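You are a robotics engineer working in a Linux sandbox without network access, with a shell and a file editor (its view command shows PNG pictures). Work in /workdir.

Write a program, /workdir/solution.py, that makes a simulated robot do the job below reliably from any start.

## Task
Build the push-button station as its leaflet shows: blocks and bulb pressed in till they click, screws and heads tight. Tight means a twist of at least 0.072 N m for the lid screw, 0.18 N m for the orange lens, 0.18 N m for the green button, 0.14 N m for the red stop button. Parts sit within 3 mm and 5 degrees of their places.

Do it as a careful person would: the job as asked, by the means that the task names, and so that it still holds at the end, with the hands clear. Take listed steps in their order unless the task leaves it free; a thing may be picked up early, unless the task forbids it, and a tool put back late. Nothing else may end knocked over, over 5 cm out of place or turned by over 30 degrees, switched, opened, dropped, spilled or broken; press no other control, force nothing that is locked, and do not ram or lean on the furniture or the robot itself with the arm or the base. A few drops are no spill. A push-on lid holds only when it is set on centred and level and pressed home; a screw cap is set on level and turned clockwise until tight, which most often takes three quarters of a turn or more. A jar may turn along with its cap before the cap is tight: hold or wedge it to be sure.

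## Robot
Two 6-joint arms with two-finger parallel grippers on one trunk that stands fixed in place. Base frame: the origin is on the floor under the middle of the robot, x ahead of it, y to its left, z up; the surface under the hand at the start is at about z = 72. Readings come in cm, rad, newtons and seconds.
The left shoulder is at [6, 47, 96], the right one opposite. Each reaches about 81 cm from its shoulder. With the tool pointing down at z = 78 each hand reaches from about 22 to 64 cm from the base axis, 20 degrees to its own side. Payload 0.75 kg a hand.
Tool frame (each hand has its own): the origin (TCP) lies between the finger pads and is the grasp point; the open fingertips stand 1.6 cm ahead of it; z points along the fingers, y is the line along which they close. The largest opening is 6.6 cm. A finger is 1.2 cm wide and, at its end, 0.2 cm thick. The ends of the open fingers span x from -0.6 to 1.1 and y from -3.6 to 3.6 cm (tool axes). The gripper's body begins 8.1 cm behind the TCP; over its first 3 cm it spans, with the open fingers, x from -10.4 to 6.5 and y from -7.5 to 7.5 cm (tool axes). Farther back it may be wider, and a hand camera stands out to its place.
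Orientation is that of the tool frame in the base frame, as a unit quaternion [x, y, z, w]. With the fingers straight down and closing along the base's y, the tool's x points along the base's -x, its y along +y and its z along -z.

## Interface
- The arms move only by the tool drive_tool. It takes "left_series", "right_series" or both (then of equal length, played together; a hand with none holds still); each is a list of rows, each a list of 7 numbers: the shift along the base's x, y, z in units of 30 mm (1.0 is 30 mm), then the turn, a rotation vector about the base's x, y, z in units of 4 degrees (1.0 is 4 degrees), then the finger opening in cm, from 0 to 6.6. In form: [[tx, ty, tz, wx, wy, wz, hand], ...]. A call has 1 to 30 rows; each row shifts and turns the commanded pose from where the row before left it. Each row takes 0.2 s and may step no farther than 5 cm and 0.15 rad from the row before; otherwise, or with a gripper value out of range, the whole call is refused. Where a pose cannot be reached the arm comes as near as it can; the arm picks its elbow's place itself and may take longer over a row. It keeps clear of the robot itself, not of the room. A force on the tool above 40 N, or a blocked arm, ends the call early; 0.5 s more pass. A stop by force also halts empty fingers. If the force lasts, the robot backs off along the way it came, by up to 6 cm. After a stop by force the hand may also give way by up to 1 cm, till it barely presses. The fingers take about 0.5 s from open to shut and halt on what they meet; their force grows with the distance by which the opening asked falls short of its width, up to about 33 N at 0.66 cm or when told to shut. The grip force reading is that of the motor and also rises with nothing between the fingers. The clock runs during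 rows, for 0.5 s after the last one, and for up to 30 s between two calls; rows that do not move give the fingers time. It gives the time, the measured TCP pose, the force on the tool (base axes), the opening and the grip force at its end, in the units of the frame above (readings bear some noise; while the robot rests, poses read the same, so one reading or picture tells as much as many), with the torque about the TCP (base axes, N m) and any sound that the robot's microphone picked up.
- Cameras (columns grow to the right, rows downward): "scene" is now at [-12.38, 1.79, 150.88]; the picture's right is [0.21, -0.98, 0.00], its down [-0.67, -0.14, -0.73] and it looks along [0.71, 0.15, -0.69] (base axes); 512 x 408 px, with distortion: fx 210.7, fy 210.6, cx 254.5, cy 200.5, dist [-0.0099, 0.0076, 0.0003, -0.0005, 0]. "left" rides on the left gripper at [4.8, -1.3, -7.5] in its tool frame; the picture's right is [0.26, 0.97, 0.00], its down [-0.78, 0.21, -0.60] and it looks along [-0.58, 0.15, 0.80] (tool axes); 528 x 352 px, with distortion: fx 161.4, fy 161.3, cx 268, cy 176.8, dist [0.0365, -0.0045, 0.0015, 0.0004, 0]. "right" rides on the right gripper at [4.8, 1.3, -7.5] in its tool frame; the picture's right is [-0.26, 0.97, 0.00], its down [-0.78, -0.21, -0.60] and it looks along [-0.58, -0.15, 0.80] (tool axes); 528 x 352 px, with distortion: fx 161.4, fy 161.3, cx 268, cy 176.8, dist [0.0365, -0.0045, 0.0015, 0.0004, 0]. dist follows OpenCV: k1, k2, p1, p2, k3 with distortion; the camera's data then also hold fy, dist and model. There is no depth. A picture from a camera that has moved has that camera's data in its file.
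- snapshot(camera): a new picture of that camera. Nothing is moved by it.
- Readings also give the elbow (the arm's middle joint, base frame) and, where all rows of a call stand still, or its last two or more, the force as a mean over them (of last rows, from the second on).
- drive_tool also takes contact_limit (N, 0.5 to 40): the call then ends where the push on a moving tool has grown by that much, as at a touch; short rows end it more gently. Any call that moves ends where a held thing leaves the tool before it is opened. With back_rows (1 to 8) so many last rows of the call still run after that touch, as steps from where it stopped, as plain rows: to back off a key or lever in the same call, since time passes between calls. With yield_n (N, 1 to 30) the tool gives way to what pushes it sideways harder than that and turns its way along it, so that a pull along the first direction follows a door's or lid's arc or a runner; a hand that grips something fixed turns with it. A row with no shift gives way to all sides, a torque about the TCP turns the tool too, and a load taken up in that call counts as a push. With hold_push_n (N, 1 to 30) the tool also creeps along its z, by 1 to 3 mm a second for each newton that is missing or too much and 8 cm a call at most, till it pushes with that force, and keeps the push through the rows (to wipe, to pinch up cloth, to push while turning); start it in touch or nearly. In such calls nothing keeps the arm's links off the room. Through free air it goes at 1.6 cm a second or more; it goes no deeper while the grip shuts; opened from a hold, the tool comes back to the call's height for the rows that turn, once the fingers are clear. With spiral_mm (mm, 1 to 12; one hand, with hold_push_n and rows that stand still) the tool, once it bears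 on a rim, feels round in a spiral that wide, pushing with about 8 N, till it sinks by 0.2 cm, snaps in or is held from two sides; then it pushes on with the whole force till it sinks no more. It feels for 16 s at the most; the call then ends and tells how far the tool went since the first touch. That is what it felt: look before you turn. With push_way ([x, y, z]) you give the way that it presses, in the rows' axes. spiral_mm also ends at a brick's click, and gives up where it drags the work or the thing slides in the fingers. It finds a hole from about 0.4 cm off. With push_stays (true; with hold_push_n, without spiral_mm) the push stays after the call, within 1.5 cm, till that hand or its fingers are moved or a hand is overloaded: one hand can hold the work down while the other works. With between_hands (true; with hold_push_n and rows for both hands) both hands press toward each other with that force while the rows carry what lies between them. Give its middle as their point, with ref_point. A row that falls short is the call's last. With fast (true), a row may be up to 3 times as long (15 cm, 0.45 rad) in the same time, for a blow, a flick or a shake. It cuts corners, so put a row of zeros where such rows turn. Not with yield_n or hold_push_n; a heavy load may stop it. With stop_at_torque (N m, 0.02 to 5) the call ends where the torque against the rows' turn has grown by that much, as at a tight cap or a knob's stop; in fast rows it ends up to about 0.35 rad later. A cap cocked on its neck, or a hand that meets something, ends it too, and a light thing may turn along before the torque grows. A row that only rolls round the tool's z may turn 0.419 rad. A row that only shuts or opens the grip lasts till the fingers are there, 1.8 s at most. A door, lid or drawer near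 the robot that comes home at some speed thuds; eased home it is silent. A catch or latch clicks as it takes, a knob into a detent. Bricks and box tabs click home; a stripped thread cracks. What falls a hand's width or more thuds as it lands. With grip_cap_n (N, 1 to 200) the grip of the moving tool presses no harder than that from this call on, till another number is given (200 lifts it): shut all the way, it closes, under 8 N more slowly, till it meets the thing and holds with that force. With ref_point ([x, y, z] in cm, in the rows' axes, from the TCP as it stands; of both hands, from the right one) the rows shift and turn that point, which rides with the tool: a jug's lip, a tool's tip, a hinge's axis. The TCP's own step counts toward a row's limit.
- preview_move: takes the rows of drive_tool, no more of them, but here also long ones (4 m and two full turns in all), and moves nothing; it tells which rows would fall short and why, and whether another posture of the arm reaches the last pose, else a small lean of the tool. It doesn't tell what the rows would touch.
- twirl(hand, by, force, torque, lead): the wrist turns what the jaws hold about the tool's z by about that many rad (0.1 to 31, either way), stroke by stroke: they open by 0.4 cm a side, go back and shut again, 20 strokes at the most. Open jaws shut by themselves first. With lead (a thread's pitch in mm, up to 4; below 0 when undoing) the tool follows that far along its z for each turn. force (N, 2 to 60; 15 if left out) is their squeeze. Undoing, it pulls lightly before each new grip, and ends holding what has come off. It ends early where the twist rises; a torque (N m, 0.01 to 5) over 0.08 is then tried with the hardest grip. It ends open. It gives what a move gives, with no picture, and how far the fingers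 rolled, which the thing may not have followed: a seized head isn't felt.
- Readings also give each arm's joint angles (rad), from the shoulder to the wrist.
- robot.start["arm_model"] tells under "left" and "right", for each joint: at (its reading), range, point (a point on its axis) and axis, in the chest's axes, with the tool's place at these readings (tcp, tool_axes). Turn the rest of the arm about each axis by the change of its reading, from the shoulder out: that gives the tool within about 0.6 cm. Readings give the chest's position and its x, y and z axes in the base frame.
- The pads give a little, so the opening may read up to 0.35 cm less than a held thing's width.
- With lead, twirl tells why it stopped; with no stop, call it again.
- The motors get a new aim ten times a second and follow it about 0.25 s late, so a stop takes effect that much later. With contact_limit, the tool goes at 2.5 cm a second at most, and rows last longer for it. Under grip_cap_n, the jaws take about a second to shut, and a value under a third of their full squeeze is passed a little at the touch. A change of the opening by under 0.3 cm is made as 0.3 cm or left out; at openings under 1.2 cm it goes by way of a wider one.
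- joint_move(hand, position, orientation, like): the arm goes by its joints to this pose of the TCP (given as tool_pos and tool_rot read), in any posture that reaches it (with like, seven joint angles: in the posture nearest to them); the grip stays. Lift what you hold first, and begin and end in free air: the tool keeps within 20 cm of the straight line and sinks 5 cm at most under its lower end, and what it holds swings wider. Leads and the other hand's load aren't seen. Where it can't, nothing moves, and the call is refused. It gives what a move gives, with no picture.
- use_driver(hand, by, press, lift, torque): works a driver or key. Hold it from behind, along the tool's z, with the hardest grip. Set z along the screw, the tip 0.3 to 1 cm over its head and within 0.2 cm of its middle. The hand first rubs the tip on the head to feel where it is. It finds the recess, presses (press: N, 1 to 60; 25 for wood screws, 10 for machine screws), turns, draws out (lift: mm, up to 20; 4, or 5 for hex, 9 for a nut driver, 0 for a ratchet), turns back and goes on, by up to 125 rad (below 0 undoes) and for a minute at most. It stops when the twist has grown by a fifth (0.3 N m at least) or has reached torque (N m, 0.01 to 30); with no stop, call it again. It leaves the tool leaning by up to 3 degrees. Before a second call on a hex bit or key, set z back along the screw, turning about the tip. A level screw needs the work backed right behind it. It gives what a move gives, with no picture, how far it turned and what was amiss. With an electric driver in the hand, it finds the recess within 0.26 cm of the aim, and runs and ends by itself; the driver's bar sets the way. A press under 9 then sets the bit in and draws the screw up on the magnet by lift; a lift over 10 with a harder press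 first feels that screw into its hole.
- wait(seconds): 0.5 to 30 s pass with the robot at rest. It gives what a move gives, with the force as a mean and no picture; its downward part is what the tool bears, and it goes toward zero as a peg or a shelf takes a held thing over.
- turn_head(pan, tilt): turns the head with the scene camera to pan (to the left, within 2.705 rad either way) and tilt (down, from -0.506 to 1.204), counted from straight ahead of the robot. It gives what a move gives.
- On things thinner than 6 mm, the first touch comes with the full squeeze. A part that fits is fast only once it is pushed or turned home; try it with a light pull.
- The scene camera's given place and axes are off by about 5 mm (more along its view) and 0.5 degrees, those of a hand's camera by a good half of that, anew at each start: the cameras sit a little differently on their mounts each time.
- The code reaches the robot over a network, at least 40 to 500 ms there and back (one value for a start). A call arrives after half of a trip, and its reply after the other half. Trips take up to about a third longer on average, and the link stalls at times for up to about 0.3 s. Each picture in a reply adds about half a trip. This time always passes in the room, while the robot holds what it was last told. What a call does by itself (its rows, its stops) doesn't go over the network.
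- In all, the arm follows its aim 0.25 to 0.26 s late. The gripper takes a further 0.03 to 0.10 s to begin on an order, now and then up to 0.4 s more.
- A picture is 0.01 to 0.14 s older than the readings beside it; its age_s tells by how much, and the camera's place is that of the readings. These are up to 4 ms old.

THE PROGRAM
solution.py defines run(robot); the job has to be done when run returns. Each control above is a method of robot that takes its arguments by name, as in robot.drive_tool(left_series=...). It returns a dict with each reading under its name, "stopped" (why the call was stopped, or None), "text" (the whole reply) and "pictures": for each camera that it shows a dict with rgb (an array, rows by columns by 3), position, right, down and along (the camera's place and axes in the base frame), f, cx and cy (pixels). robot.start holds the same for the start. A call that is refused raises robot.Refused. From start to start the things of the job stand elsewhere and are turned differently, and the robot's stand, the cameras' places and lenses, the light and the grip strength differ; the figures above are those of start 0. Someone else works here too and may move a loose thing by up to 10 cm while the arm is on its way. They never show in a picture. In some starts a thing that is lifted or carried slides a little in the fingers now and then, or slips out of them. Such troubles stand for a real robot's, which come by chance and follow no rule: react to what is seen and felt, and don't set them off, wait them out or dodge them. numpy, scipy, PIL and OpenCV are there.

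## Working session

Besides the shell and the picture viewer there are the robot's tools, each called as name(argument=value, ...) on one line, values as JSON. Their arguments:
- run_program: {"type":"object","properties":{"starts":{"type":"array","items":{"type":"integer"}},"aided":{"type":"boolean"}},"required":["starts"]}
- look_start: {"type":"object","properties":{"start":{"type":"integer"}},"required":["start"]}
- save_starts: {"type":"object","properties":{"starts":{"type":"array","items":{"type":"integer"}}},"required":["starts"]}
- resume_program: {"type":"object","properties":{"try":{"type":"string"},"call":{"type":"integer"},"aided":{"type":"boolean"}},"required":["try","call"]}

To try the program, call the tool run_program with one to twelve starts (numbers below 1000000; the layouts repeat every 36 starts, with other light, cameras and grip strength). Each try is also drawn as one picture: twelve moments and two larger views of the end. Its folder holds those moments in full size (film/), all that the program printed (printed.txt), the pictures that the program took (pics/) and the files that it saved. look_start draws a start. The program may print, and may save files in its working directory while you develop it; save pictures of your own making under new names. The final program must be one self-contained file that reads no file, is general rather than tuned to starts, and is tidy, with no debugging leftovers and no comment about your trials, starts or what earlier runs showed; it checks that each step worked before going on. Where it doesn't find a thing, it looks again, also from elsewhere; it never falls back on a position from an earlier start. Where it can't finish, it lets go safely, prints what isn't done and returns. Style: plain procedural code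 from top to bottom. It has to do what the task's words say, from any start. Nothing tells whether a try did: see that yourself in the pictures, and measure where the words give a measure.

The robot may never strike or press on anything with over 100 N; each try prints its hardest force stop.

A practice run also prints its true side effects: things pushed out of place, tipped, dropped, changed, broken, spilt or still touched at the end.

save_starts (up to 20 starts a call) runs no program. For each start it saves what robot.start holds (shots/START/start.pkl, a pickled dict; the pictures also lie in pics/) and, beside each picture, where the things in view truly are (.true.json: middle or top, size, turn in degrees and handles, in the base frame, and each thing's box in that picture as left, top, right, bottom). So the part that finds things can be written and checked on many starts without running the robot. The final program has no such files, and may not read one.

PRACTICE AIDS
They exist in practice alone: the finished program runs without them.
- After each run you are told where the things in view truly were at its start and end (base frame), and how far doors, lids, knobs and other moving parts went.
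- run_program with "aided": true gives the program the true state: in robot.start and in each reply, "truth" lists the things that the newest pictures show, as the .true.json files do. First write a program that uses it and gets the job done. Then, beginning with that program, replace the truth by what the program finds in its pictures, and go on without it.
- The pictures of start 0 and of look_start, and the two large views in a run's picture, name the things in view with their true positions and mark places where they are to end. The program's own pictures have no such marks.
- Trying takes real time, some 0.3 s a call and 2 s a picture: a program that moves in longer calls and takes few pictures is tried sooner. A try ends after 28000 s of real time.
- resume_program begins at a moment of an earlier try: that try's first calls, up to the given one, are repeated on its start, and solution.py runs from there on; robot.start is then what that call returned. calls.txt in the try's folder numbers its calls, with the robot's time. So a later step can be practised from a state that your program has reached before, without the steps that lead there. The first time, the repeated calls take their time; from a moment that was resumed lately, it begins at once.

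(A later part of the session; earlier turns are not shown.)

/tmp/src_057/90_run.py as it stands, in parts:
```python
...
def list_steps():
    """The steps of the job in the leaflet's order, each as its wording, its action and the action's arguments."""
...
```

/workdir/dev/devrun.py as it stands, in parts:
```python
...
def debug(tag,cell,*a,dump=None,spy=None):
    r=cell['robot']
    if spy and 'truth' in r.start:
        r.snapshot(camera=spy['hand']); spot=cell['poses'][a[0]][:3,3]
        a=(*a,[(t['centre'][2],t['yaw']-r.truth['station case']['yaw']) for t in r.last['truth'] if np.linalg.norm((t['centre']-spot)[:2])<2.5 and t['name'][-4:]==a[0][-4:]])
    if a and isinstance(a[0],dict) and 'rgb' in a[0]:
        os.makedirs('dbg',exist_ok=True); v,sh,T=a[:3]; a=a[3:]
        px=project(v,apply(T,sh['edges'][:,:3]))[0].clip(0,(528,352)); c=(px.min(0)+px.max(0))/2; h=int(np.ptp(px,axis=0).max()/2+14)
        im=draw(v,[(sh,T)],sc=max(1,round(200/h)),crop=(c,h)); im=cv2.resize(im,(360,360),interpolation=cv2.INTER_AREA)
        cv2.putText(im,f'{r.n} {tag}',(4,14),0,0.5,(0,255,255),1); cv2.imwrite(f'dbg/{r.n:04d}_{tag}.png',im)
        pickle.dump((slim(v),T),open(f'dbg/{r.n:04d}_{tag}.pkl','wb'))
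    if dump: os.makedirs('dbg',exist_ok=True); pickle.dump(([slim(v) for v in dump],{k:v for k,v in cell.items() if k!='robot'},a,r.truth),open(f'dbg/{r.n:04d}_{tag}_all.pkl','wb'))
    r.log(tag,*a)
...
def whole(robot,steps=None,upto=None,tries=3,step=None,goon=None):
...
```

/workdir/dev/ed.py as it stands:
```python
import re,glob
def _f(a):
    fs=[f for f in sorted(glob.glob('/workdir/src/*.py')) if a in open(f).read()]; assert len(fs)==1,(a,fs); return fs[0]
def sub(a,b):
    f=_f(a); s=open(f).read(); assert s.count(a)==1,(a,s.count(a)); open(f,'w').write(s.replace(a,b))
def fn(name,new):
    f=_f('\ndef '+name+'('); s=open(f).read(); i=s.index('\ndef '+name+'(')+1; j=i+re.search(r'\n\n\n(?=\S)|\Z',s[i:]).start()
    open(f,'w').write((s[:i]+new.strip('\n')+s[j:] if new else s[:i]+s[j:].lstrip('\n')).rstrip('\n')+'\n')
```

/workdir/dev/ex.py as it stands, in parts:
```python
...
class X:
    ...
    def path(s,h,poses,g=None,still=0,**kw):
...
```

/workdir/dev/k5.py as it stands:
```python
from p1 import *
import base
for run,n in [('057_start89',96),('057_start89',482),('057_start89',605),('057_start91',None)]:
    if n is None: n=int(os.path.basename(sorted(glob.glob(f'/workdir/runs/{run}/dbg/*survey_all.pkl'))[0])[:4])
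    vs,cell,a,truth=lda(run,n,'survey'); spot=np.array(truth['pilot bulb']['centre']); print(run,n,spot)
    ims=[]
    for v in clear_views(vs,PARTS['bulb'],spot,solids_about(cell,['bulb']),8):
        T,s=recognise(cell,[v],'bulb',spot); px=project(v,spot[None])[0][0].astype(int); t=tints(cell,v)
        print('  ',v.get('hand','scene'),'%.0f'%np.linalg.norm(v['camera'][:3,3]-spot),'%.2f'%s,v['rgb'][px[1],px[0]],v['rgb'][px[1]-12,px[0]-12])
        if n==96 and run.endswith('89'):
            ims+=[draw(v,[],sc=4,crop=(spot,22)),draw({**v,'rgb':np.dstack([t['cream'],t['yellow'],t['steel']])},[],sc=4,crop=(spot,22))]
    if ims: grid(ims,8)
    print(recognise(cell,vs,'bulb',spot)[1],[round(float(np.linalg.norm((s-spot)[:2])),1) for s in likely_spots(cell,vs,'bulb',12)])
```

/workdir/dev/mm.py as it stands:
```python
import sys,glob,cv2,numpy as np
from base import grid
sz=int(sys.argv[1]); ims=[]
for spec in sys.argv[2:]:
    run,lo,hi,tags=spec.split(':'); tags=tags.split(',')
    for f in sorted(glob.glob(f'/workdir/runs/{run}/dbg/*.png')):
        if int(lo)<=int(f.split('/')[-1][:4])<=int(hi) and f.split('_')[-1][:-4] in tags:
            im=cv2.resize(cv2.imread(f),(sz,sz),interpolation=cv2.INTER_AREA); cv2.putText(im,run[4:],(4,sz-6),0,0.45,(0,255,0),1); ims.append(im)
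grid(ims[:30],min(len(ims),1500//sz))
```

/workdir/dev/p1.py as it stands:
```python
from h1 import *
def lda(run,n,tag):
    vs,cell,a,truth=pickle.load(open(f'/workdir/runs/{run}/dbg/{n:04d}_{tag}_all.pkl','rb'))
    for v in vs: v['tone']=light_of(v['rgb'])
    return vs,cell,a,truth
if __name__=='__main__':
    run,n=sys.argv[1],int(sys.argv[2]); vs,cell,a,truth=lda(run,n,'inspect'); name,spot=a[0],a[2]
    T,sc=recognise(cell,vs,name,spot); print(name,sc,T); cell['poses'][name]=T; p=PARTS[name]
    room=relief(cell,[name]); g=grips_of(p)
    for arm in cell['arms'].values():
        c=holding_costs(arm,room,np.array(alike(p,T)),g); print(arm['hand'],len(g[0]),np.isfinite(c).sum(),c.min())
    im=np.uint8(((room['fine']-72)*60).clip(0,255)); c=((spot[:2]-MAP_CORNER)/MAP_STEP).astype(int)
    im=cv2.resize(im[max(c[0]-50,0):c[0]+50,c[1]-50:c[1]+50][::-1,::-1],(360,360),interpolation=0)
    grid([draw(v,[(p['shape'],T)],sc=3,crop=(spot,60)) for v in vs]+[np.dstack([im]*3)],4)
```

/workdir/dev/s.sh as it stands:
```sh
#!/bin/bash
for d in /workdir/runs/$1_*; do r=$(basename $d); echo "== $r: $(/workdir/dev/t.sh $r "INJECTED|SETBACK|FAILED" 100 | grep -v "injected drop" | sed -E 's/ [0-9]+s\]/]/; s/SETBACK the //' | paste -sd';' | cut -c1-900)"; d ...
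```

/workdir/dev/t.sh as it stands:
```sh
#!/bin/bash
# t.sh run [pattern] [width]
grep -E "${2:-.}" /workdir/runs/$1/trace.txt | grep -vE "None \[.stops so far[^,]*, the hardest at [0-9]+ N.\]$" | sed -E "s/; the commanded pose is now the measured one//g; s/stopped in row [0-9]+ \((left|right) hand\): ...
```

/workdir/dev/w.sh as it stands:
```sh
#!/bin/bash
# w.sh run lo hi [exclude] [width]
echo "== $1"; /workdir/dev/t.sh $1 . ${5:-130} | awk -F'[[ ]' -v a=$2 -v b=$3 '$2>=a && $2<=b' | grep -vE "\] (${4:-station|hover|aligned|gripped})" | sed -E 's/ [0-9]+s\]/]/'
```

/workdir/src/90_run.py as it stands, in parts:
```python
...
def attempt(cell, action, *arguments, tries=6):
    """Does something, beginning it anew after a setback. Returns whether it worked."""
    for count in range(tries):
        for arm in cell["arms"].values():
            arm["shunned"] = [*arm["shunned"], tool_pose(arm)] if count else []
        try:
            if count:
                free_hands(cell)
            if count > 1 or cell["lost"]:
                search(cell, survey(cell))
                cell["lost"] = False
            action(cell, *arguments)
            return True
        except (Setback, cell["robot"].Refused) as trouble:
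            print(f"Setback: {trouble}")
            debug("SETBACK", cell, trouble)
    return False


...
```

View /workdir/v/a.png

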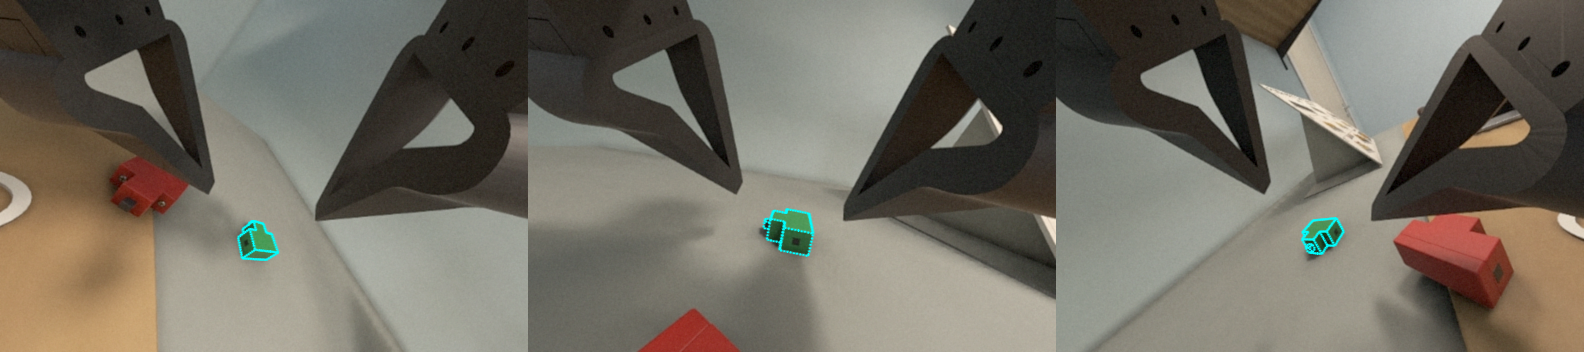

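```bash
cd /workdir; cat > solution.py <<'E'
import sys; sys.path.insert(0,'/workdir/dev')
from devrun import *
def run(robot):
    whole(robot,step=19,tries=4)
E
cd dev; python -c "
from base import *
print([s[0] for s in list_steps()][19])"; sleep 100; cat /tmp/o1.txt
```

```text
screw the red stop button on tight
057_start84 [133, 120] [] block 0.69>0.71 block 0.65>0.67
057_start85 [122, 125] [] block 0.63>0.61 bulb 0.51>0.50 lid 0.73>0.61 lid 0.72>0.49
057_start86 [124, 114] [] block 0.55>0.57 block 0.65>0.66 bulb 0.49>0.45 lid 0.76>0.67 plate 0.61>0.52 plate 0.71>0.71  lens 0.67>0.65
057_start87 [120, 160] [] block 0.73>0.75 block 0.56>0.58 bulb 0.51>0.48 bulb 0.55>0.54 lid 0.79>0.66  lens 0.67>0.59 plate 0.74>0.70 plate 0.71>0.72  lens 0.69>0.67
057_start88 [119, 135] [] block 0.48>0.50 block 0.62>0.63 bulb 0.53>0.50 lid 0.72>0.58  lens 0.47>0.49 plate 0.63>0.48  lens 0.53>0.47
057_start89 [218, 146] [('bulb', False)] block 0.45>0.47 block 0.66>0.66
057_start90 [129, 135] [] block 0.64>0.65 block 0.72>0.69 bulb 0.33>0.31 bulb 0.45>0.41 lid 0.73>0.61  lens 0.61>0.56  lens 0.62>0.56 plate 0.67>0.58  lens 0.59>0.51
057_start91 [205, 120] [] block 0.72>0.72 block 0.67>0.67 bulb 0.45>0.53 bulb 0.40>0.45 lid 0.73>0.63  lens 0.54>0.54 plate 0.52>0.48 plate 0.73>0.73  lens 0.73>0.72
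```

resume_program(try="057_start86", call=2149, aided=true)

```text
start 86: the program ran to its end; ended at 4797 s after 404 calls; force stops 0; side effects: none; picture: runs/061_start86/film.png
truly, at the start (base frame, cm): station lid middle [36.2, -2.9, 74.8], turned -72.0 degrees; white legend plate middle [59.6, 34.5, 72.9], turned -57.0 degrees; black legend plate middle [47.6, 19.0, 73.3], turned -90.0 degrees; red legend plate middle [47.6, 25.5, 73.3], turned -90.0 degrees; white lamp block middle [31.6, 13.6, 73.8], turned 178.0 degrees; green switch block middle [63.7, 26.4, 73.6], turned 9.0 degrees; red switch block middle [61.9, 8.4, 73.8], turned 26.0 degrees; pilot bulb middle [44.7, 31.4, 73.5], turned 1.0 degrees; lid screw middle [47.3, -21.8, 74.9], turned -90.0 degrees; lid screw middle [47.3, -26.2, 74.9], turned -90.0 degrees; orange lens middle [35.2, -36.8, 74.2], turned 38.0 degrees; green button middle [46.9, -41.4, 73.8], turned 85.0 degrees; red stop button middle [32.8, -23.5, 74.3], turned -94.0 degrees; button kit board middle [46.3, -5.0, 73.6], turned -90.0 degrees; station case middle [50.3, -5.0, 74.8], turned -90.0 degrees; red screwdriver middle [55.3, -29.5, 74.4], turned 90.0 degrees
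truly, at the end (base frame, cm): station lid middle [50.3, -4.9, 78.3], turned -92.0 degrees; white legend plate middle [49.7, -0.3, 79.7], turned -91.0 degrees; black legend plate middle [49.6, -4.9, 79.7], turned -92.0 degrees; red legend plate middle [49.5, -9.6, 79.7], turned -91.0 degrees; lid screw middle [50.1, -12.8, 77.7], turned -93.0 degrees; lid screw middle [50.5, 2.8, 77.7], turned 41.0 degrees; orange lens middle [50.4, -0.3, 80.8], turned -173.0 degrees; green button middle [50.3, -4.9, 80.4], turned 88.0 degrees; red stop button middle [50.1, -9.5, 81.0], turned 63.0 degrees; red screwdriver middle [55.1, -29.6, 74.4], turned 90.0 degrees
```

```bash
cd /workdir; dev/w.sh 061_start86 2149 2490 "station|hover|aligned|gripped|hand|the torque|lower" 130; cd dev; python k5.py | grep -v "^   "
```

```text
== 061_start86
[2149] RESUMED (0.0, '/workdir/runs/057_start86/ck/2149.pkl', 2149)
[2149] CHECKPOINT screw the red stop button on tight cpu 3 real 3921
[2158] check red stop button .785 [-.052 -.042 -.001 -.019 .022 .006]
[2169] turned red stop button .112 .044 -.26 [-1.3 -1.4 6.3] 3.64 [(81.0, 4.0)]
[2183] turned red stop button .175 .248 -.26 [-.2 -.9 1.] 3.61 [(81.0, -5.0)]
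[2195] check red stop button .814 [-.065 -.04 -.001 -.017 .032 .005]
[2204] check red plate .629 [.007 -.375 .03 -.003 -.022 -.008]
[2216] turned red stop button .45 inf -.08 [-2.2 -1. 10.8] 3.67 [(81.1, -45.0)]
[2231] turned red stop button .45 inf -.05 [-1.7 -1.4 10.3] 3.64 [(81.2, -85.0)]
[2247] turned red stop button .45 inf -.05 [-.9 -.9 9.4] 3.61 [(81.3, 236.0)]
[2262] turned red stop button .45 inf -.07 [-1.5 .2 9.2] 3.64 [(81.3, 197.0)]
[2275] inspect red stop button .642 [36.539 -17.725 80.86]
[2275] PLAN red stop button right True 3.76 [-. -.004 -1.] [-. . -1.]
[2284] grip 3.64 3.76 [-.018 .027 .03 .005 -.004 -.001]
[2296] SETBACK the red plate has slipped under the red stop button
[2307] check red plate .754 [.006 -.383 .009 -.015 .009 -.01]
[2318] check red plate .719 [-.012 -.362 -.076 -.024 .03 -.016]
[2329] inspect red plate .522 [35.885 -18.075 79.603]
[2329] PLAN red plate right True 3.06 [-.026 -.025 -.999] [. . -1.]
[2338] grip 3.0 3.06 [-.067 .02 .006 .007 -.001 .005]
[2355] settled red plate [-.047 -.022 .106 -.043 .031 -.024] [.3 .2 4.4]
[2367] check red plate .778 [-.017 -.045 .008 -.011 .01 -.015]
[2376] inspect red stop button .809 [44.332 -33.863 74.285]
[2376] PLAN red stop button right True 3.76 [-.001 . -1.] [. . -1.]
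[2385] grip 3.61 3.76 [-.102 .006 .012 .002 -.007 .007]
[2398] settled red stop button [.06 .036 .273 .007 -.014 .003] [.1 1.2 .7]
[2410] check red stop button .771 [.096 .031 .289 .025 -.053 .011]
[2421] turned red stop button .112 inf .03 [-.2 -.8 .4] 3.61 [(81.2, 207.0)]
[2436] turned red stop button .112 inf .09 [-.1 -1.1 7.] 3.64 [(81.0, 248.0)]
[2451] turned red stop button .112 1.555 -.23 [.7 .1 -.8] 3.67 [(81.0, 159.0)]
[2465] turned red stop button .175 .084 -.24 [-.1 -.8 .4] 3.67 [(81.0, 155.0)]
[2477] check red stop button .741 [.055 -.179 -.031 -.081 -.018 .003]
[2486] check red plate .655 [.008 .025 .184 .023 -.063 -.001]
[2486] CHECKPOINT slide the case to the middle cpu 27 real 4638
057_start89 96 [46.1  8.6 73.5]
0.4398895175772185 [0.7, 10.5, 10.6, 17.0, 4.1, 34.5, 24.4, 20.9, 24.6, 22.6, 16.4, 13.5]
057_start89 482 [46.1  8.6 73.5]
0.3768993187292281 [0.8, 4.2, 11.2, 34.0, 24.4, 21.4, 21.6, 23.0, 21.3, 46.5, 22.3, 14.8]
057_start89 605 [46.1  8.6 73.5]
0.44338559327252364 [0.8, 34.0, 4.2, 20.9, 16.3, 28.8, 23.2, 21.4, 19.8, 24.5, 23.2, 22.1]
057_start91 96 [31.   4.1 73.5]
0.32702763252056777 [0.7, 33.6, 45.7, 7.3, 32.0, 33.5, 11.0, 37.4, 14.1, 18.4, 12.9, 11.6]
```

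```bash
cd /workdir/dev; python - <<'E'
from ed import *
sub('''        except (Setback, cell["robot"].Refused) as trouble:''','''        except (Setback, cell["robot"].Refused, ValueError, LookupError, cv2.error) as trouble:''')
s=open('devrun.py').read()
s=s.replace("    r=cell['robot']\n    if spy","    r=cell['robot']\n    if tag=='SETBACK' and not isinstance(a[0],(Setback,r.Refused)):\n        import traceback; a=('CRASH',traceback.format_exc().replace('\\n',' | '))\n    if spy")
open('devrun.py','w').write(s)
E
grep -c CRASH devrun.py; python build.py /tmp/solution_062.py; cp stub.py ../solution.py; cat ../solution.py; df -h /workdir | tail -1
```

```text
1
unused globals []
2333 lines; longest 137
import sys; sys.path.insert(0,'/workdir/dev')
from devrun import *
def run(robot): whole(robot,tries=5)
/dev/vda        252G   36G   46G  44% /
```

run_program(starts=[96,97,98,99,100,101,102,103,104,105,106,107], aided=true)

```text
start 96: the program ran to its end; ended at 3309 s after 2097 calls; force stops 0; side effects: none; picture: runs/062_start96/film.png
truly, at the start (base frame, cm): station lid middle [33.8, -5.0, 74.8], turned -90.0 degrees; white legend plate middle [54.9, 31.5, 73.7], turned -137.0 degrees; black legend plate middle [31.3, 12.6, 73.3], turned 151.0 degrees; red legend plate middle [42.1, 33.5, 73.0], turned 178.0 degrees; white lamp block middle [43.3, 12.5, 74.5], turned -90.0 degrees; green switch block middle [59.0, 22.3, 73.4], turned 0.0 degrees; red switch block middle [59.5, 4.8, 73.4], turned 0.0 degrees; pilot bulb middle [28.7, 5.5, 73.5], turned -28.0 degrees; orange lens middle [32.9, -47.0, 73.3], turned 82.0 degrees; green button middle [28.0, -36.5, 73.8], turned -95.0 degrees; red stop button middle [27.2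, 1.0, 74.3], turned -11.0 degrees; station case middle [45.3, -5.0, 74.8], turned -90.0 degrees; button kit board middle [41.3, -5.0, 73.6], turned -90.0 degrees; red screwdriver middle [50.3, -29.5, 74.4], turned 90.0 degrees
truly, at the end (base frame, cm): station lid middle [44.3, -4.7, 78.3], turned -90.0 degrees; white legend plate middle [43.6, -0.1, 79.7], turned -90.0 degrees; black legend plate middle [43.6, -4.7, 79.7], turned -90.0 degrees; red legend plate middle [43.5, -9.3, 79.7], turned -90.0 degrees; lid screw middle [44.2, -12.5, 77.7], turned -92.0 degrees; lid screw middle [44.3, 3.1, 77.7], turned -69.0 degrees; orange lens middle [44.3, -0.1, 80.8], turned -45.0 degrees; green button middle [44.3, -4.7, 80.4], turned -97.0 degrees; red stop button middle [44.2, -9.3, 81.0], turned 160.0 degrees; red screwdriver middle [50.0, -29.7, 74.4], turned 90.0 degrees

start 97: the program ran to its end; ended at 4258 s after 2215 calls; force stops 0; side effects: none; picture: runs/062_start97/film.png
truly, at the start (base frame, cm): station lid middle [35.4, -4.3, 74.8], turned -66.0 degrees; white legend plate middle [55.4, 38.7, 72.9], turned 84.0 degrees; black legend plate middle [35.6, 13.3, 73.3], turned 164.0 degrees; red legend plate middle [46.5, 40.9, 72.4], turned 44.0 degrees; white lamp block middle [37.1, 28.7, 73.8], turned 144.0 degrees; green switch block middle [60.7, 10.5, 73.8], turned -161.0 degrees; red switch block middle [59.2, 19.0, 73.8], turned -104.0 degrees; pilot bulb middle [47.4, 26.0, 73.5], turned 9.0 degrees; lid screw middle [47.3, -16.8, 74.9], turned -90.0 degrees; lid screw middle [47.3, -21.2, 74.9], turned -90.0 degrees; orange lens middle [31.5, -26.8, 74.2], turned -83.0 degrees; green button middle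 [36.2, -37.8, 73.5], turned -63.0 degrees; red stop button middle [32.1, -20.0, 74.3], turned -65.0 degrees; button kit board middle [46.3, 0.0, 73.6], turned -90.0 degrees; station case middle [50.3, 0.0, 74.8], turned -90.0 degrees; red screwdriver middle [55.3, -24.5, 74.4], turned 90.0 degrees
truly, at the end (base frame, cm): station lid middle [50.4, -0.3, 78.3], turned -91.0 degrees; white legend plate middle [49.9, 4.3, 79.7], turned -91.0 degrees; black legend plate middle [49.7, -0.3, 79.7], turned -90.0 degrees; red legend plate middle [49.6, -4.9, 79.7], turned -90.0 degrees; lid screw middle [50.3, -8.1, 77.7], turned -108.0 degrees; orange lens middle [50.5, 4.3, 80.8], turned -88.0 degrees; green button middle [50.4, -0.3, 80.4], turned 45.0 degrees; red stop button middle [50.3, -4.9, 81.0], turned -73.0 degrees; red screwdriver middle [55.1, -24.6, 74.4], turned 90.0 degrees

start 98: the program ran to its end; ended at 3101 s after 2009 calls; force stops 0; side effects: none; picture: runs/062_start98/film.png
truly, at the start (base frame, cm): station lid middle [33.8, 5.0, 74.8], turned -90.0 degrees; white legend plate middle [44.4, 45.5, 72.4], turned 24.0 degrees; black legend plate middle [24.5, 1.6, 73.3], turned -174.0 degrees; red legend plate middle [53.7, 43.6, 73.0], turned 36.0 degrees; white lamp block middle [23.9, 8.1, 73.5], turned 177.0 degrees; green switch block middle [56.4, 1.3, 73.8], turned -23.0 degrees; red switch block middle [57.9, 10.0, 73.8], turned 16.0 degrees; pilot bulb middle [38.0, 41.7, 73.5], turned 45.0 degrees; lid screw middle [42.3, -11.8, 74.9], turned -90.0 degrees; lid screw middle [42.3, -16.2, 74.9], turned -90.0 degrees; orange lens middle [31.6, -31.1, 74.2], turned 100.0 degrees; green button middle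 [28.7, -18.0, 73.8], turned -40.0 degrees; red stop button middle [30.1, -10.6, 74.3], turned -180.0 degrees; station case middle [45.3, 5.0, 74.8], turned -90.0 degrees; button kit board middle [41.3, 5.0, 73.6], turned -90.0 degrees; red screwdriver middle [50.3, -19.5, 74.4], turned 90.0 degrees
truly, at the end (base frame, cm): station lid middle [45.0, 5.0, 78.3], turned -90.0 degrees; white legend plate middle [44.3, 9.6, 79.7], turned -91.0 degrees; black legend plate middle [44.3, 5.0, 79.7], turned -92.0 degrees; red legend plate middle [44.2, 0.4, 79.7], turned -91.0 degrees; lid screw middle [45.0, 12.8, 77.7], turned -166.0 degrees; orange lens middle [45.0, 9.6, 80.8], turned 133.0 degrees; green button middle [45.0, 5.0, 80.4], turned -29.0 degrees; red stop button middle [44.9, 0.4, 81.0], turned 159.0 degrees; red screwdriver middle [50.1, -19.6, 74.4], turned 90.0 degrees

start 99: the program ran to its end; ended at 2850 s after 1776 calls; force stops 0; side effects: none; picture: runs/062_start99/film.png
truly, at the start (base frame, cm): station lid middle [33.8, -5.0, 74.8], turned -90.0 degrees; white legend plate middle [54.9, 24.1, 73.3], turned 8.0 degrees; black legend plate middle [32.0, 14.9, 73.3], turned 171.0 degrees; red legend plate middle [49.5, 32.9, 73.0], turned -90.0 degrees; white lamp block middle [33.3, 6.9, 73.8], turned 70.0 degrees; green switch block middle [55.3, -5.6, 73.8], turned 151.0 degrees; red switch block middle [53.1, 14.2, 73.8], turned -31.0 degrees; pilot bulb middle [36.3, 21.8, 73.5], turned -84.0 degrees; lid screw middle [42.3, -21.8, 74.9], turned -90.0 degrees; orange lens middle [26.5, 4.2, 74.2], turned -162.0 degrees; green button middle [25.2, -39.9, 73.8], turned -92.0 degrees; red stop button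 middle [26.4, -31.7, 74.3], turned 79.0 degrees; station case middle [45.3, -5.0, 74.8], turned -90.0 degrees; button kit board middle [41.3, -5.0, 73.6], turned -90.0 degrees; red screwdriver middle [50.3, -29.5, 74.4], turned 90.0 degrees; button station leaflet middle [74.3, -0.9, 85.3], turned -97.0 degrees
truly, at the end (base frame, cm): station lid middle [44.2, -4.7, 78.3], turned -89.0 degrees; white legend plate middle [43.5, -0.2, 79.7], turned -89.0 degrees; black legend plate middle [43.6, -4.7, 79.7], turned -89.0 degrees; red legend plate middle [43.6, -9.3, 79.7], turned -90.0 degrees; lid screw middle [44.4, -12.6, 77.7], turned -113.0 degrees; lid screw middle [44.1, 3.0, 77.7], turned -94.0 degrees; orange lens middle [44.2, -0.1, 80.8], turned 87.0 degrees; green button middle [44.2, -4.7, 80.4], turned -72.0 degrees; red stop button middle [44.3, -9.3, 81.0], turned 124.0 degrees; red screwdriver middle [50.1, -29.6, 74.4], turned 90.0 degrees

start 100: the program ran to its end; ended at 3143 s after 2015 calls; force stops 0; side effects: none; picture: runs/062_start100/film.png
truly, at the start (base frame, cm): station lid middle [38.4, 6.4, 74.8], turned 98.0 degrees; white legend plate middle [59.8, 27.2, 73.3], turned -81.0 degrees; black legend plate middle [47.6, 24.0, 73.3], turned -90.0 degrees; red legend plate middle [56.6, 40.1, 72.4], turned 32.0 degrees; white lamp block middle [34.7, 25.3, 73.8], turned -33.0 degrees; green switch block middle [60.7, 1.1, 73.8], turned 87.0 degrees; red switch block middle [61.2, 16.6, 73.8], turned -53.0 degrees; pilot bulb middle [35.6, 19.1, 73.5], turned 24.0 degrees; lid screw middle [47.3, -16.8, 74.9], turned -90.0 degrees; lid screw middle [47.3, -21.2, 74.9], turned -90.0 degrees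; orange lens middle [30.0, 0.4, 74.2], turned 73.0 degrees; green button middle [41.1, -11.2, 73.8], turned -7.0 degrees; red stop button middle [31.1, -10.8, 74.3], turned -115.0 degrees; button kit board middle [46.3, 0.0, 73.6], turned -90.0 degrees; station case middle [50.3, 0.0, 74.8], turned -90.0 degrees; red screwdriver middle [55.3, -24.5, 74.4], turned 90.0 degrees
truly, at the end (base frame, cm): station lid middle [50.6, -0.6, 78.3], turned -91.0 degrees; white legend plate middle [50.0, 4.0, 79.7], turned -91.0 degrees; black legend plate middle [49.9, -0.6, 79.7], turned -92.0 degrees; red legend plate middle [49.8, -5.3, 79.7], turned -90.0 degrees; lid screw middle [50.4, -8.5, 77.7], turned -90.0 degrees; lid screw middle [50.7, 7.1, 77.7], turned -51.0 degrees; orange lens middle [50.6, 4.0, 80.8], turned -178.0 degrees; green button middle [50.6, -0.6, 80.4], turned -95.0 degrees; red stop button middle [50.5, -5.2, 81.0], turned -124.0 degrees; red screwdriver middle [55.3, -24.8, 74.4], turned 90.0 degrees

start 101: the program ran to its end; ended at 2476 s after 1675 calls; force stops 0; side effects: none; picture: runs/062_start101/film.png
truly, at the start (base frame, cm): station lid middle [33.8, -5.0, 74.8], turned -90.0 degrees; white legend plate middle [50.6, 25.0, 73.3], turned -90.0 degrees; black legend plate middle [36.7, 8.0, 73.3], turned -172.0 degrees; red legend plate middle [42.6, 25.5, 73.3], turned -90.0 degrees; white lamp block middle [31.3, 21.1, 73.8], turned 50.0 degrees; green switch block middle [58.9, 20.6, 73.6], turned 15.0 degrees; red switch block middle [55.7, 31.3, 73.8], turned 92.0 degrees; pilot bulb middle [42.3, 9.4, 73.5], turned -20.0 degrees; lid screw middle [42.3, -21.8, 74.9], turned -90.0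 degrees; lid screw middle [42.3, -26.2, 74.9], turned -90.0 degrees; orange lens middle [28.3, -36.2, 74.2], turned -42.0 degrees; green button middle [36.2, -43.0, 73.4], turned 44.0 degrees; red stop button middle [30.8, -23.2, 74.3], turned -7.0 degrees; station case middle [45.3, -5.0, 74.8], turned -90.0 degrees; button kit board middle [41.3, -5.0, 73.6], turned -90.0 degrees; red screwdriver middle [50.3, -29.5, 74.4], turned 90.0 degrees
truly, at the end (base frame, cm): station lid middle [29.8, 6.1, 74.8], turned 173.0 degrees; white legend plate middle [50.6, 25.0, 73.3], turned -90.0 degrees; black legend plate middle [50.2, 42.2, 72.5], turned -105.0 degrees; red legend plate middle [42.6, 25.5, 73.3], turned -90.0 degrees; white lamp block middle [33.4, -4.3, 75.7], turned 91.0 degrees; green switch block middle [33.5, -8.9, 75.9], turned 91.0 degrees; red switch block middle [33.5, -13.5, 75.9], turned 91.0 degrees; orange lens middle [28.3, -36.2, 74.2], turned -42.0 degrees; green button middle [36.2, -43.1, 73.4], turned 43.0 degrees; red stop button middle [39.0, -33.9, 74.3], turned -26.0 degrees; red screwdriver middle [50.3, -29.5, 74.4], turned 90.0 degrees
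FAILED set the left screw in

start 102: the program ran to its end; ended at 3084 s after 2000 calls; force stops 0; side effects: none; picture: runs/062_start102/film.png
truly, at the start (base frame, cm): station lid middle [33.8, -5.0, 74.8], turned -90.0 degrees; white legend plate middle [54.6, 30.2, 73.3], turned 144.0 degrees; black legend plate middle [28.3, 16.9, 73.3], turned -3.0 degrees; red legend plate middle [46.6, 34.0, 72.4], turned 127.0 degrees; white lamp block middle [33.2, 7.6, 73.8], turned 111.0 degrees; green switch block middle [58.8, 15.1, 73.5], turned 0.0 degrees; red switch block middle [55.1, -7.0, 73.8], turned -84.0 degrees; pilot bulb middle [31.0, -17.4, 73.5], turned -79.0 degrees; lid screw middle [42.3, -21.8, 74.9], turned -90.0 degrees; lid screw middle [42.3, -26.2, 74.9], turned -90.0 degrees; orange lens middle [25.4, -36.9, 74.2], turned 58.0 degrees; green button middle [32.8, -41.8, 73.8], turned 179.0 degrees; red stop button middle [25.7, 5.3, 74.3], turned 167.0 degrees; station case middle [45.3, -5.0, 74.8], turned -90.0 degrees; button kit board middle [41.3, -5.0, 73.6], turned -90.0 degrees; red screwdriver middle [50.3, -29.5, 74.4], turned 90.0 degrees
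truly, at the end (base frame, cm): station lid middle [44.8, -5.1, 78.3], turned -90.0 degrees; white legend plate middle [44.1, -0.5, 79.7], turned -90.0 degrees; black legend plate middle [44.1, -5.1, 79.7], turned -89.0 degrees; red legend plate middle [44.1, -9.6, 79.7], turned -91.0 degrees; lid screw middle [44.8, -12.9, 77.7], turned -87.0 degrees; lid screw middle [44.8, 2.7, 77.7], turned -37.0 degrees; orange lens middle [44.8, -0.5, 80.8], turned 53.0 degrees; green button middle [44.8, -5.1, 80.4], turned -163.0 degrees; red stop button middle [44.8, -9.7, 81.0], turned 52.0 degrees; red screwdriver middle [50.1, -29.6, 74.4], turned 89.0 degrees

start 103: the program ran to its end; ended at 3246 s after 1934 calls; force stops 0; side effects: none; picture: runs/062_start103/film.png
truly, at the start (base frame, cm): station lid middle [29.1, -0.3, 74.8], turned -82.0 degrees; white legend plate middle [42.3, 33.8, 73.0], turned 140.0 degrees; black legend plate middle [42.6, 19.0, 73.3], turned -90.0 degrees; red legend plate middle [42.6, 25.5, 73.3], turned -90.0 degrees; white lamp block middle [28.8, 18.3, 73.8], turned 8.0 degrees; green switch block middle [58.7, 24.1, 73.6], turned 9.0 degrees; red switch block middle [55.5, -16.6, 73.8], turned 113.0 degrees; pilot bulb middle [38.7, 11.1, 73.5], turned -32.0 degrees; lid screw middle [42.3, -21.8, 74.9], turned -90.0 degrees; lid screw middle [42.3, -26.2, 74.9], turned -90.0 degrees; orange lens middle [26.6, -28.0, 74.2], turned -22.0 degrees; green button middle [26.1, -34.8, 73.8], turned 169.0 degrees; red stop button middle [25.9, -22.5, 74.3], turned -75.0 degrees; red screwdriver middle [50.3, -29.5, 74.4], turned 90.0 degrees; station case middle [45.3, -5.0, 74.8], turned -90.0 degrees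; button kit board middle [41.3, -5.0, 73.6], turned -90.0 degrees
truly, at the end (base frame, cm): station lid middle [44.9, -5.0, 78.3], turned -91.0 degrees; white legend plate middle [44.2, -0.4, 79.7], turned -92.0 degrees; black legend plate middle [44.2, -5.1, 79.7], turned -91.0 degrees; red legend plate middle [44.1, -9.6, 79.7], turned -92.0 degrees; lid screw middle [44.7, -12.8, 77.7], turned -91.0 degrees; lid screw middle [45.0, 2.8, 77.7], turned -78.0 degrees; orange lens middle [44.9, -0.4, 80.8], turned 1.0 degrees; green button middle [44.9, -5.0, 80.4], turned 164.0 degrees; red stop button middle [44.8, -9.6, 81.0], turned -32.0 degrees; red screwdriver middle [50.2, -29.6, 74.4], turned 89.0 degrees

start 104: the program ran to its end; ended at 3956 s after 2043 calls; force stops 0; side effects: none; picture: runs/062_start104/film.png
truly, at the start (base frame, cm): station lid middle [34.0, 0.5, 74.8], turned 85.0 degrees; white legend plate middle [40.3, 45.6, 72.4], turned 62.0 degrees; black legend plate middle [25.1, 3.1, 73.3], turned 86.0 degrees; red legend plate middle [55.3, 46.1, 72.4], turned -43.0 degrees; white lamp block middle [38.9, 20.3, 73.8], turned -41.0 degrees; green switch block middle [57.7, 10.5, 73.8], turned 9.0 degrees; red switch block middle [59.3, 27.6, 73.4], turned 0.0 degrees; pilot bulb middle [26.6, 8.5, 73.5], turned -61.0 degrees; orange lens middle [25.5, -23.9, 74.2], turned -117.0 degrees; green button middle [39.7, -37.0, 72.9], turned 135.0 degrees; red stop button middle [27.7, -17.0, 74.3], turned 94.0 degrees; button kit board middle [41.3, 5.0, 73.6], turned -90.0 degrees; station case middle [45.3, 5.0, 74.8], turned -90.0 degrees; red screwdriver middle [50.3, -19.5, 74.4], turned 90.0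 degrees
truly, at the end (base frame, cm): station lid middle [44.8, 5.1, 78.3], turned -90.0 degrees; white legend plate middle [44.1, 9.7, 79.7], turned -90.0 degrees; black legend plate middle [44.1, 5.1, 79.7], turned -89.0 degrees; red legend plate middle [44.1, 0.5, 79.7], turned -91.0 degrees; lid screw middle [44.8, 12.9, 77.7], turned -111.0 degrees; orange lens middle [44.8, 9.7, 80.8], turned -73.0 degrees; green button middle [44.8, 5.1, 80.4], turned 169.0 degrees; red stop button middle [44.8, 0.5, 81.0], turned 148.0 degrees; red screwdriver middle [50.3, -19.6, 74.4], turned 90.0 degrees

start 105: the program ran to its end; ended at 3223 s after 1790 calls; force stops 0; side effects: none; picture: runs/062_start105/film.png
truly, at the start (base frame, cm): station lid middle [33.8, -5.0, 74.8], turned -90.0 degrees; white legend plate middle [43.7, 36.1, 72.4], turned 97.0 degrees; black legend plate middle [24.5, 2.3, 73.2], turned -179.0 degrees; red legend plate middle [55.9, 34.3, 72.9], turned -60.0 degrees; white lamp block middle [30.3, 18.1, 73.8], turned 123.0 degrees; green switch block middle [55.2, -7.9, 73.8], turned -169.0 degrees; red switch block middle [58.3, 9.5, 73.7], turned 0.0 degrees; pilot bulb middle [33.9, 5.8, 73.5], turned -8.0 degrees; lid screw middle [42.3, -21.8, 74.9], turned -90.0 degrees; lid screw middle [42.3, -26.2, 74.9], turned -90.0 degrees; orange lens middle [27.3, -5.0, 74.2], turned -39.0 degrees; green button middle [26.3, -13.2, 73.8], turned -176.0 degrees; red stop button middle [30.1, -21.0, 74.3], turned 171.0 degrees; button kit board middle [41.3, -5.0, 73.6], turned -90.0 degrees; station case middle [45.3, -5.0, 74.8], turned -90.0 degrees; red screwdriver middle [50.3, -29.5, 74.4], turned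 90.0 degrees
truly, at the end (base frame, cm): station lid middle [33.4, -8.8, 78.3], turned -88.0 degrees; white legend plate middle [43.7, 36.1, 72.4], turned 97.0 degrees; black legend plate middle [40.1, 19.1, 73.3], turned 45.0 degrees; red legend plate middle [55.9, 34.4, 72.9], turned -61.0 degrees; orange lens middle [35.4, -28.0, 74.2], turned -23.0 degrees; green button middle [38.6, -48.9, 72.9], turned -174.0 degrees; red stop button middle [39.5, -33.9, 74.3], turned 140.0 degrees; red screwdriver middle [50.3, -29.5, 74.4], turned 90.0 degrees
FAILED set the left screw in

start 106: the program ran to its end; ended at 3642 s after 2354 calls; force stops 0; side effects: none; picture: runs/062_start106/film.png
truly, at the start (base frame, cm): station lid middle [34.2, 14.6, 74.8], turned 73.0 degrees; white legend plate middle [55.6, 40.0, 73.3], turned -90.0 degrees; black legend plate middle [33.0, 29.4, 73.3], turned -128.0 degrees; red legend plate middle [58.1, 49.8, 72.4], turned 68.0 degrees; white lamp block middle [48.3, 27.5, 74.5], turned -90.0 degrees; green switch block middle [64.7, 38.0, 73.3], turned 19.0 degrees; red switch block middle [63.7, 13.3, 73.5], turned 0.0 degrees; pilot bulb middle [43.4, 24.4, 73.5], turned -180.0 degrees; lid screw middle [47.3, -6.8, 74.9], turned -90.0 degrees; lid screw middle [47.3, -11.2, 74.9], turned -90.0 degrees; orange lens middle [38.5, -3.8, 74.2], turned -173.0 degrees; green button middle [32.0, -6.9, 73.8], turned -90.0 degrees; red stop button middle [31.0, -23.2, 74.3], turned 154.0 degrees; station case middle [50.3, 10.0, 74.8], turned -90.0 degrees; button kit board middle [46.3, 10.0, 73.6], turned -90.0 degrees; red screwdriver middle [55.3, -14.5, 74.4], turned 90.0 degrees
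truly, at the end (base frame, cm): station lid middle [49.9, 10.0, 78.3], turned -89.0 degrees; white legend plate middle [49.2, 14.6, 79.7], turned -89.0 degrees; black legend plate middle [49.3, 10.0, 79.7], turned -89.0 degrees; red legend plate middle [49.3, 5.4, 79.7], turned -90.0 degrees; lid screw middle [49.8, 17.8, 77.7], turned -93.0 degrees; orange lens middle [49.9, 14.6, 80.8], turned -121.0 degrees; green button middle [49.9, 10.0, 80.4], turned 100.0 degrees; red stop button middle [50.0, 5.4, 81.0], turned -39.0 degrees; red screwdriver middle [55.0, -14.7, 74.4], turned 90.0 degrees

start 107: the program ran to its end; ended at 3334 s after 2065 calls; force stops 0; side effects: none; picture: runs/062_start107/film.png
truly, at the start (base frame, cm): station lid middle [33.8, 0.0, 74.8], turned -90.0 degrees; white legend plate middle [54.2, 33.5, 73.3], turned -110.0 degrees; black legend plate middle [32.0, 15.5, 73.3], turned 40.0 degrees; red legend plate middle [42.0, 37.9, 73.4], turned -142.0 degrees; white lamp block middle [27.0, 0.5, 73.8], turned 28.0 degrees; green switch block middle [53.2, 16.6, 73.8], turned -67.0 degrees; red switch block middle [59.9, 15.3, 72.9], turned 98.0 degrees; pilot bulb middle [25.7, 19.8, 73.5], turned 137.0 degrees; lid screw middle [42.3, -16.8, 74.9], turned -90.0 degrees; lid screw middle [42.3, -21.2, 74.9], turned -90.0 degrees; orange lens middle [27.1, -14.7, 74.2], turned 158.0 degrees; green button middle [38.3, -38.2, 73.4], turned 88.0 degrees; red stop button middle [28.2, -34.3, 74.3], turned -136.0 degrees; station case middle [45.3, 0.0, 74.8], turned -90.0 degrees; button kit board middle [41.3, 0.0, 73.6], turned -90.0 degrees; red screwdriver middle [50.3, -24.5, 74.4], turned 90.0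 degrees
truly, at the end (base frame, cm): station lid middle [44.4, 0.8, 78.3], turned -87.0 degrees; white legend plate middle [43.6, 5.4, 79.7], turned -88.0 degrees; black legend plate middle [43.8, 0.8, 79.7], turned -87.0 degrees; red legend plate middle [44.0, -3.8, 79.7], turned -88.0 degrees; lid screw middle [44.0, 8.5, 77.7], turned -72.0 degrees; orange lens middle [44.2, 5.4, 80.8], turned -151.0 degrees; green button middle [44.4, 0.8, 80.4], turned 55.0 degrees; red stop button middle [44.7, -3.8, 81.0], turned -126.0 degrees; red screwdriver middle [50.1, -24.4, 74.4], turned 91.0 degrees
```

```bash
cd /workdir; dev/s.sh 062; grep -c CRASH runs/062_*/trace.txt | grep -v ":0"; grep "CHECKPOINT set" runs/062_start10[15]/trace.txt
```

```text
== 062_start100: 
== 062_start101: [818] left screw does not sit in its place;[851] right arm stopped: the held thing left the tool;[1127] arms could not be calibrated;[1401] arms could not be calibrated;[1675] arms could not be calibrated;[1675] FAILED set the left screw in
== 062_start102: 
== 062_start103: 
== 062_start104: [197] green switch block has slid in the fingers;[1442] red plate does not sit in its place
== 062_start105: [961] left screw does not sit in its place;[1122] left arm stopped: the held thing left the tool;[1339] left arm stopped: out of reach;[1556] left arm stopped: out of reach;[1786] left arm stopped: out of reach;[1786] FAILED set the left screw in
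== 062_start106: [1871] red plate has slipped under the red stop button;[1920] right arm stopped: the held thing left the tool
== 062_start107: [110] left hand has met something on its way down;[1540] red plate does not sit in its place
== 062_start96: [377] bulb is not where it was
== 062_start97: [1407] red plate is not where it was;[1607] red plate does not sit in its place
== 062_start98: 
== 062_start99: 
runs/062_start101/trace.txt:[662 987s] CHECKPOINT set the right screw in cpu 39 real 1160
runs/062_start101/trace.txt:[744 1092s] CHECKPOINT set the left screw in cpu 43 real 1283
runs/062_start105/trace.txt:[744 1305s] CHECKPOINT set the right screw in cpu 49 real 1443
runs/062_start105/trace.txt:[802 1394s] CHECKPOINT set the left screw in cpu 54 real 1547
```

```bash
cd /workdir; dev/w.sh 062_start101 662 1130 "station" 150; dev/w.sh 062_start105 802 1340 "station" 150
```

```text
== 062_start101
[662] slid [.418 .083 .013 -.006 -.002 .015] [-.076 .044 . . . -.001]
[662] CHECKPOINT set the right screw in cpu 39 real 1160
[673] inspect right screw .532 [42.149 -21.895 74.905]
[673] PLAN right screw right True .86 [-. -.002 -1.] [. . -1.]
[676] hover .54 [.046 -.02 -.009 . -. .]
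[683] grip .78 .86 [-.016 -.111 -.017 . -.001 .003]
[685] hand .943 [-.002 .028 .025 -.038 -.069 -.001] .78
[688] hand .889 [.01 .012 .028 .006 -.031 .001] .78
[690] hand .888 [.018 -.011 -.005 -.01 .013 -.] .78
[692] aligned right screw 0 [-.005 -.018 3.773 -. -.002 .003]
[694] lower .047 [.013 -.017 3.573 .001 -.004 .004] [-1.6 .1 5.1]
[698] hand .86 [.009 -.005 -.016 .009 -.019 .001] .78
[700] hand .908 [-.003 -.008 -.007 -.007 .005 -.] .78
[703] aligned right screw 1 [.024 .032 3.79 .002 -. .001]
[705] lower .004 [.049 .057 3.616 .004 -.002 .002] [-.3 .7 6.9]
[709] hand .889 [-.002 -.01 .026 .004 .001 .001] .78
[711] hand .887 [.005 -.006 -.015 -.006 .02 -.001] .78
[714] aligned right screw 2 [-.078 .004 3.841 .002 -.004 .002]
[717] lower .374 [-.052 -.001 3.246 .001 -.005 .004] [.4 .4 1.]
[732] sunk .353 [.005 -.014 .053] [-.5 1.8 2.4]
[744] check right screw .565 [.053 -.034 .312 -.001 -.001 -.002]
[744] CHECKPOINT set the left screw in cpu 43 real 1283
[753] inspect left screw .512 [42.177 -26.329 74.894]
[753] PLAN left screw right True .86 [-.001 . -1.] [. . -1.]
[756] hover .753 [.086 -.003 -.001 -. . .001]
[766] grip .78 .86 [.058 -.08 -.092 .003 -.005 .004]
[768] hand .971 [.023 .022 -.045 -.035 -.063 -.001] .78
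[771] hand .864 [-.031 .013 .009 -.005 -.015 .002] .78
[773] hand .915 [.014 -.022 -.014 -.004 .011 -.002] .78
[777] aligned left screw 0 [.009 -.037 3.79 -.004 .001 .001]
[782] lower .369 [.051 .081 3.251 .002 -.002 .002] [.2 .7 .1]
[795] sunk .776 [.002 -.038 .476] [-1.5 -.9 4.7]
[807] check left screw .483 [.728 -.361 .191 -.008 .011 .001]
[818] check left screw .337 [.458 -.376 .476 -.023 .064 -.]
[818] SETBACK the left screw does not sit in its place
[831] inspect left screw .474 [33.306 -1.53 78.082]
[831] PLAN left screw right True .86 [-.015 -.015 -1.] [. . -1.]
[834] hover .642 [-.01 .033 .003 -. -. .001]
[844] grip .87 .86 [.037 .131 .022 .012 -.003 .005]
[846] hand .305 [.123 -.005 .068 -.015 -.013 .002] .87
[849] hand .139 [-.161 .051 -.051 .058 .017 .] .87
[851] the held thing left the tool [' the held thing left the tool']
[851] SETBACK the right arm stopped: the held thing left the tool
[943] survey .467
[1035] survey .218
[1127] survey .226
[1127] SETBACK the arms could not be calibrated
== 062_start105
[802] check right screw .446 [.243 .233 .641 .024 -.039 -.002]
[802] CHECKPOINT set the left screw in cpu 54 real 1547
[811] inspect left screw .51 [41.985 -26.292 74.9]
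[811] PLAN left screw right True .86 [-.002 . -1.] [. . -1.]
[814] hover .746 [.09 .021 -.007 -. . .]
[821] grip .78 .86 [.11 .004 -.092 .002 -.008 .002]
[823] hand .987 [-.067 -.001 -.015 -.026 -.078 -.] .78
[826] hand .778 [.013 . -.034 -.003 -.04 .001] .78
[828] hand .812 [.021 .001 -.003 .003 .026 -.002] .78
[830] aligned left screw 0 [-.011 .016 3.706 -.001 -.001 .003]
[833] lower .13 [.048 .109 3.49 .004 -.004 .003] [.5 .7 .7]
[837] hand .622 [. .026 -.154 -.007 -.114 .002] .78
[840] hand .814 [-.002 .007 .03 .01 .011 .] .78
[844] hand .886 [.004 -.028 -.015 -.01 -. -.005] .78
[848] aligned left screw 1 [.026 -.03 3.854 .002 -.003 -.002]
[850] lower -.124 [.063 .025 3.744 .003 -.007 -.001] [.1 . 6.5]
[854] hand .581 [-.078 -.063 .046 .043 -.073 .005] .78
[856] hand .458 [.019 .082 .027 -.023 .066 .001] .78
[859] aligned left screw 2 [-.05 .057 3.833 -.004 .001 .012]
[862] lower -.042 [.011 .139 3.662 .001 -.003 .011] [-.3 2.7 6.7]
[866] hand .461 [.006 -.022 -.001 .021 -.042 .005] .78
[868] hand .522 [.032 .039 .022 -.047 .078 -.009] .78
[870] aligned left screw 3 [-.023 -.04 3.677 -.004 .001 .011]
[872] lower -.054 [.02 -.013 3.674 -.002 -.001 .01] [-.3 .5 5.8]
[876] hand .467 [-.035 -.03 .007 .026 -.059 .005] .78
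[878] hand .478 [.04 .049 -.002 -.064 .072 -.012] .78
[885] aligned left screw 4 [.044 .061 3.85 -.002 -.003 .01]
[888] lower -.006 [.076 .162 3.626 .003 -.005 .008] [. .2 2.2]
[892] hand .45 [-.008 -.026 -.009 .041 -.011 .007] .78
[894] hand .52 [.078 .066 -.007 -.081 .066 -.01] .78
[896] aligned left screw 5 [-.043 -.032 3.836 .003 -.004 .009]
[899] lower -.025 [-.015 -.035 3.645 .005 -.006 .01] [.1 -.8 4.9]
[903] hand .352 [-.041 -.033 -.006 .031 .012 .002] .78
[906] hand .486 [.043 -.018 -.042 -. .026 -.002] .78
[910] aligned left screw 6 [.081 -.091 3.756 .007 -.005 -.]
[912] lower -.045 [.101 -.093 3.665 .006 -.006 .] [-.2 -1.2 4.9]
[916] hand .24 [-.027 .065 .042 -.029 -.029 -.001] .78
[918] hand .264 [.079 -.06 -.053 .023 .107 -.002] .78
[920] aligned left screw 7 [.008 .096 3.885 .004 -.009 .002]
[924] lower .462 [-.038 .125 3.158 .006 -.01 .] [. .9 1.5]
[938] sunk .873 [-.325 .794 .573] [.2 2.9 4.6]
[950] check left screw .219 [.889 1.111 .833 -.018 .006 -.]
[961] check left screw .158 [-.135 .901 .992 -.052 .028 .001]
[961] SETBACK the left screw does not sit in its place
[974] inspect left screw 0 [32.925 -.033 78.599]
[1067] survey .791
[1076] inspect left screw .442 [32.73 4.491 73.224]
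[1076] PLAN left screw left True .86 [-.558 -.47 -.684] [-.448 -.461 -.766]
[1079] hover .697 [.26 .249 -.005 -.006 .007 .007]
[1085] grip .75 .86 [.168 -.099 .047 -.002 -.007 .001]
[1087] hand .39 [-.139 -.077 -.029 .006 .041 -.001] .75
[1090] hand .433 [.009 .004 -.006 .002 .004 .002] .75
[1092] hand .474 [-.02 .004 .006 -.01 -.079 -.007] .75
[1094] aligned left screw 0 [.028 -.036 3.907 -.006 -.004 .002]
[1096] lower -.294 [.024 -.171 3.914 -.013 -.004 .004] [.1 1.2 4.6]
[1100] hand .407 [-.181 -. .203 -.003 -.042 -.005] .75
[1103] hand .426 [.059 .012 .002 -.005 -.004 -.004] .75
[1107] aligned left screw 1 [-.017 -.054 3.839 -.014 -.017 -.]
[1109] lower -.16 [.045 -.144 3.78 -.019 -.016 .002] [.9 -.6 3.]
[1113] hand .391 [-.103 -.018 .112 .004 -.01 .001] .75
[1115] hand .349 [.049 .02 -.001 -.005 -.002 -.004] .75
[1119] aligned left screw 2 [.027 .026 3.912 -.012 -.015 -.004]
[1122] the held thing left the tool [' the held thing left the tool']
[1122] SETBACK the left arm stopped: the held thing left the tool
[1123] ['heard: thud, thud']
[1216] survey .791
[1225] inspect left screw .156 [41.613 -26.69 74.898]
[1236] inspect left screw .231 [69.63 9.149 72.462]
[1328] survey .787
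[1337] inspect left screw .226 [69.408 9.001 72.203]
[1339] ['left hand out of reach, approached as far as the arm can: row 26 (row 26: joint 2 at its end (1 is at the shoulder); short by 1.1 cm an
[1339] SETBACK the left arm stopped: out of reach
```

```bash
cd /workdir/dev; python mm.py 250 062_start101:790:860:hand,check,inspect,hover 062_start105:930:1125:check,inspect,hover
```

```text
(no output)
```

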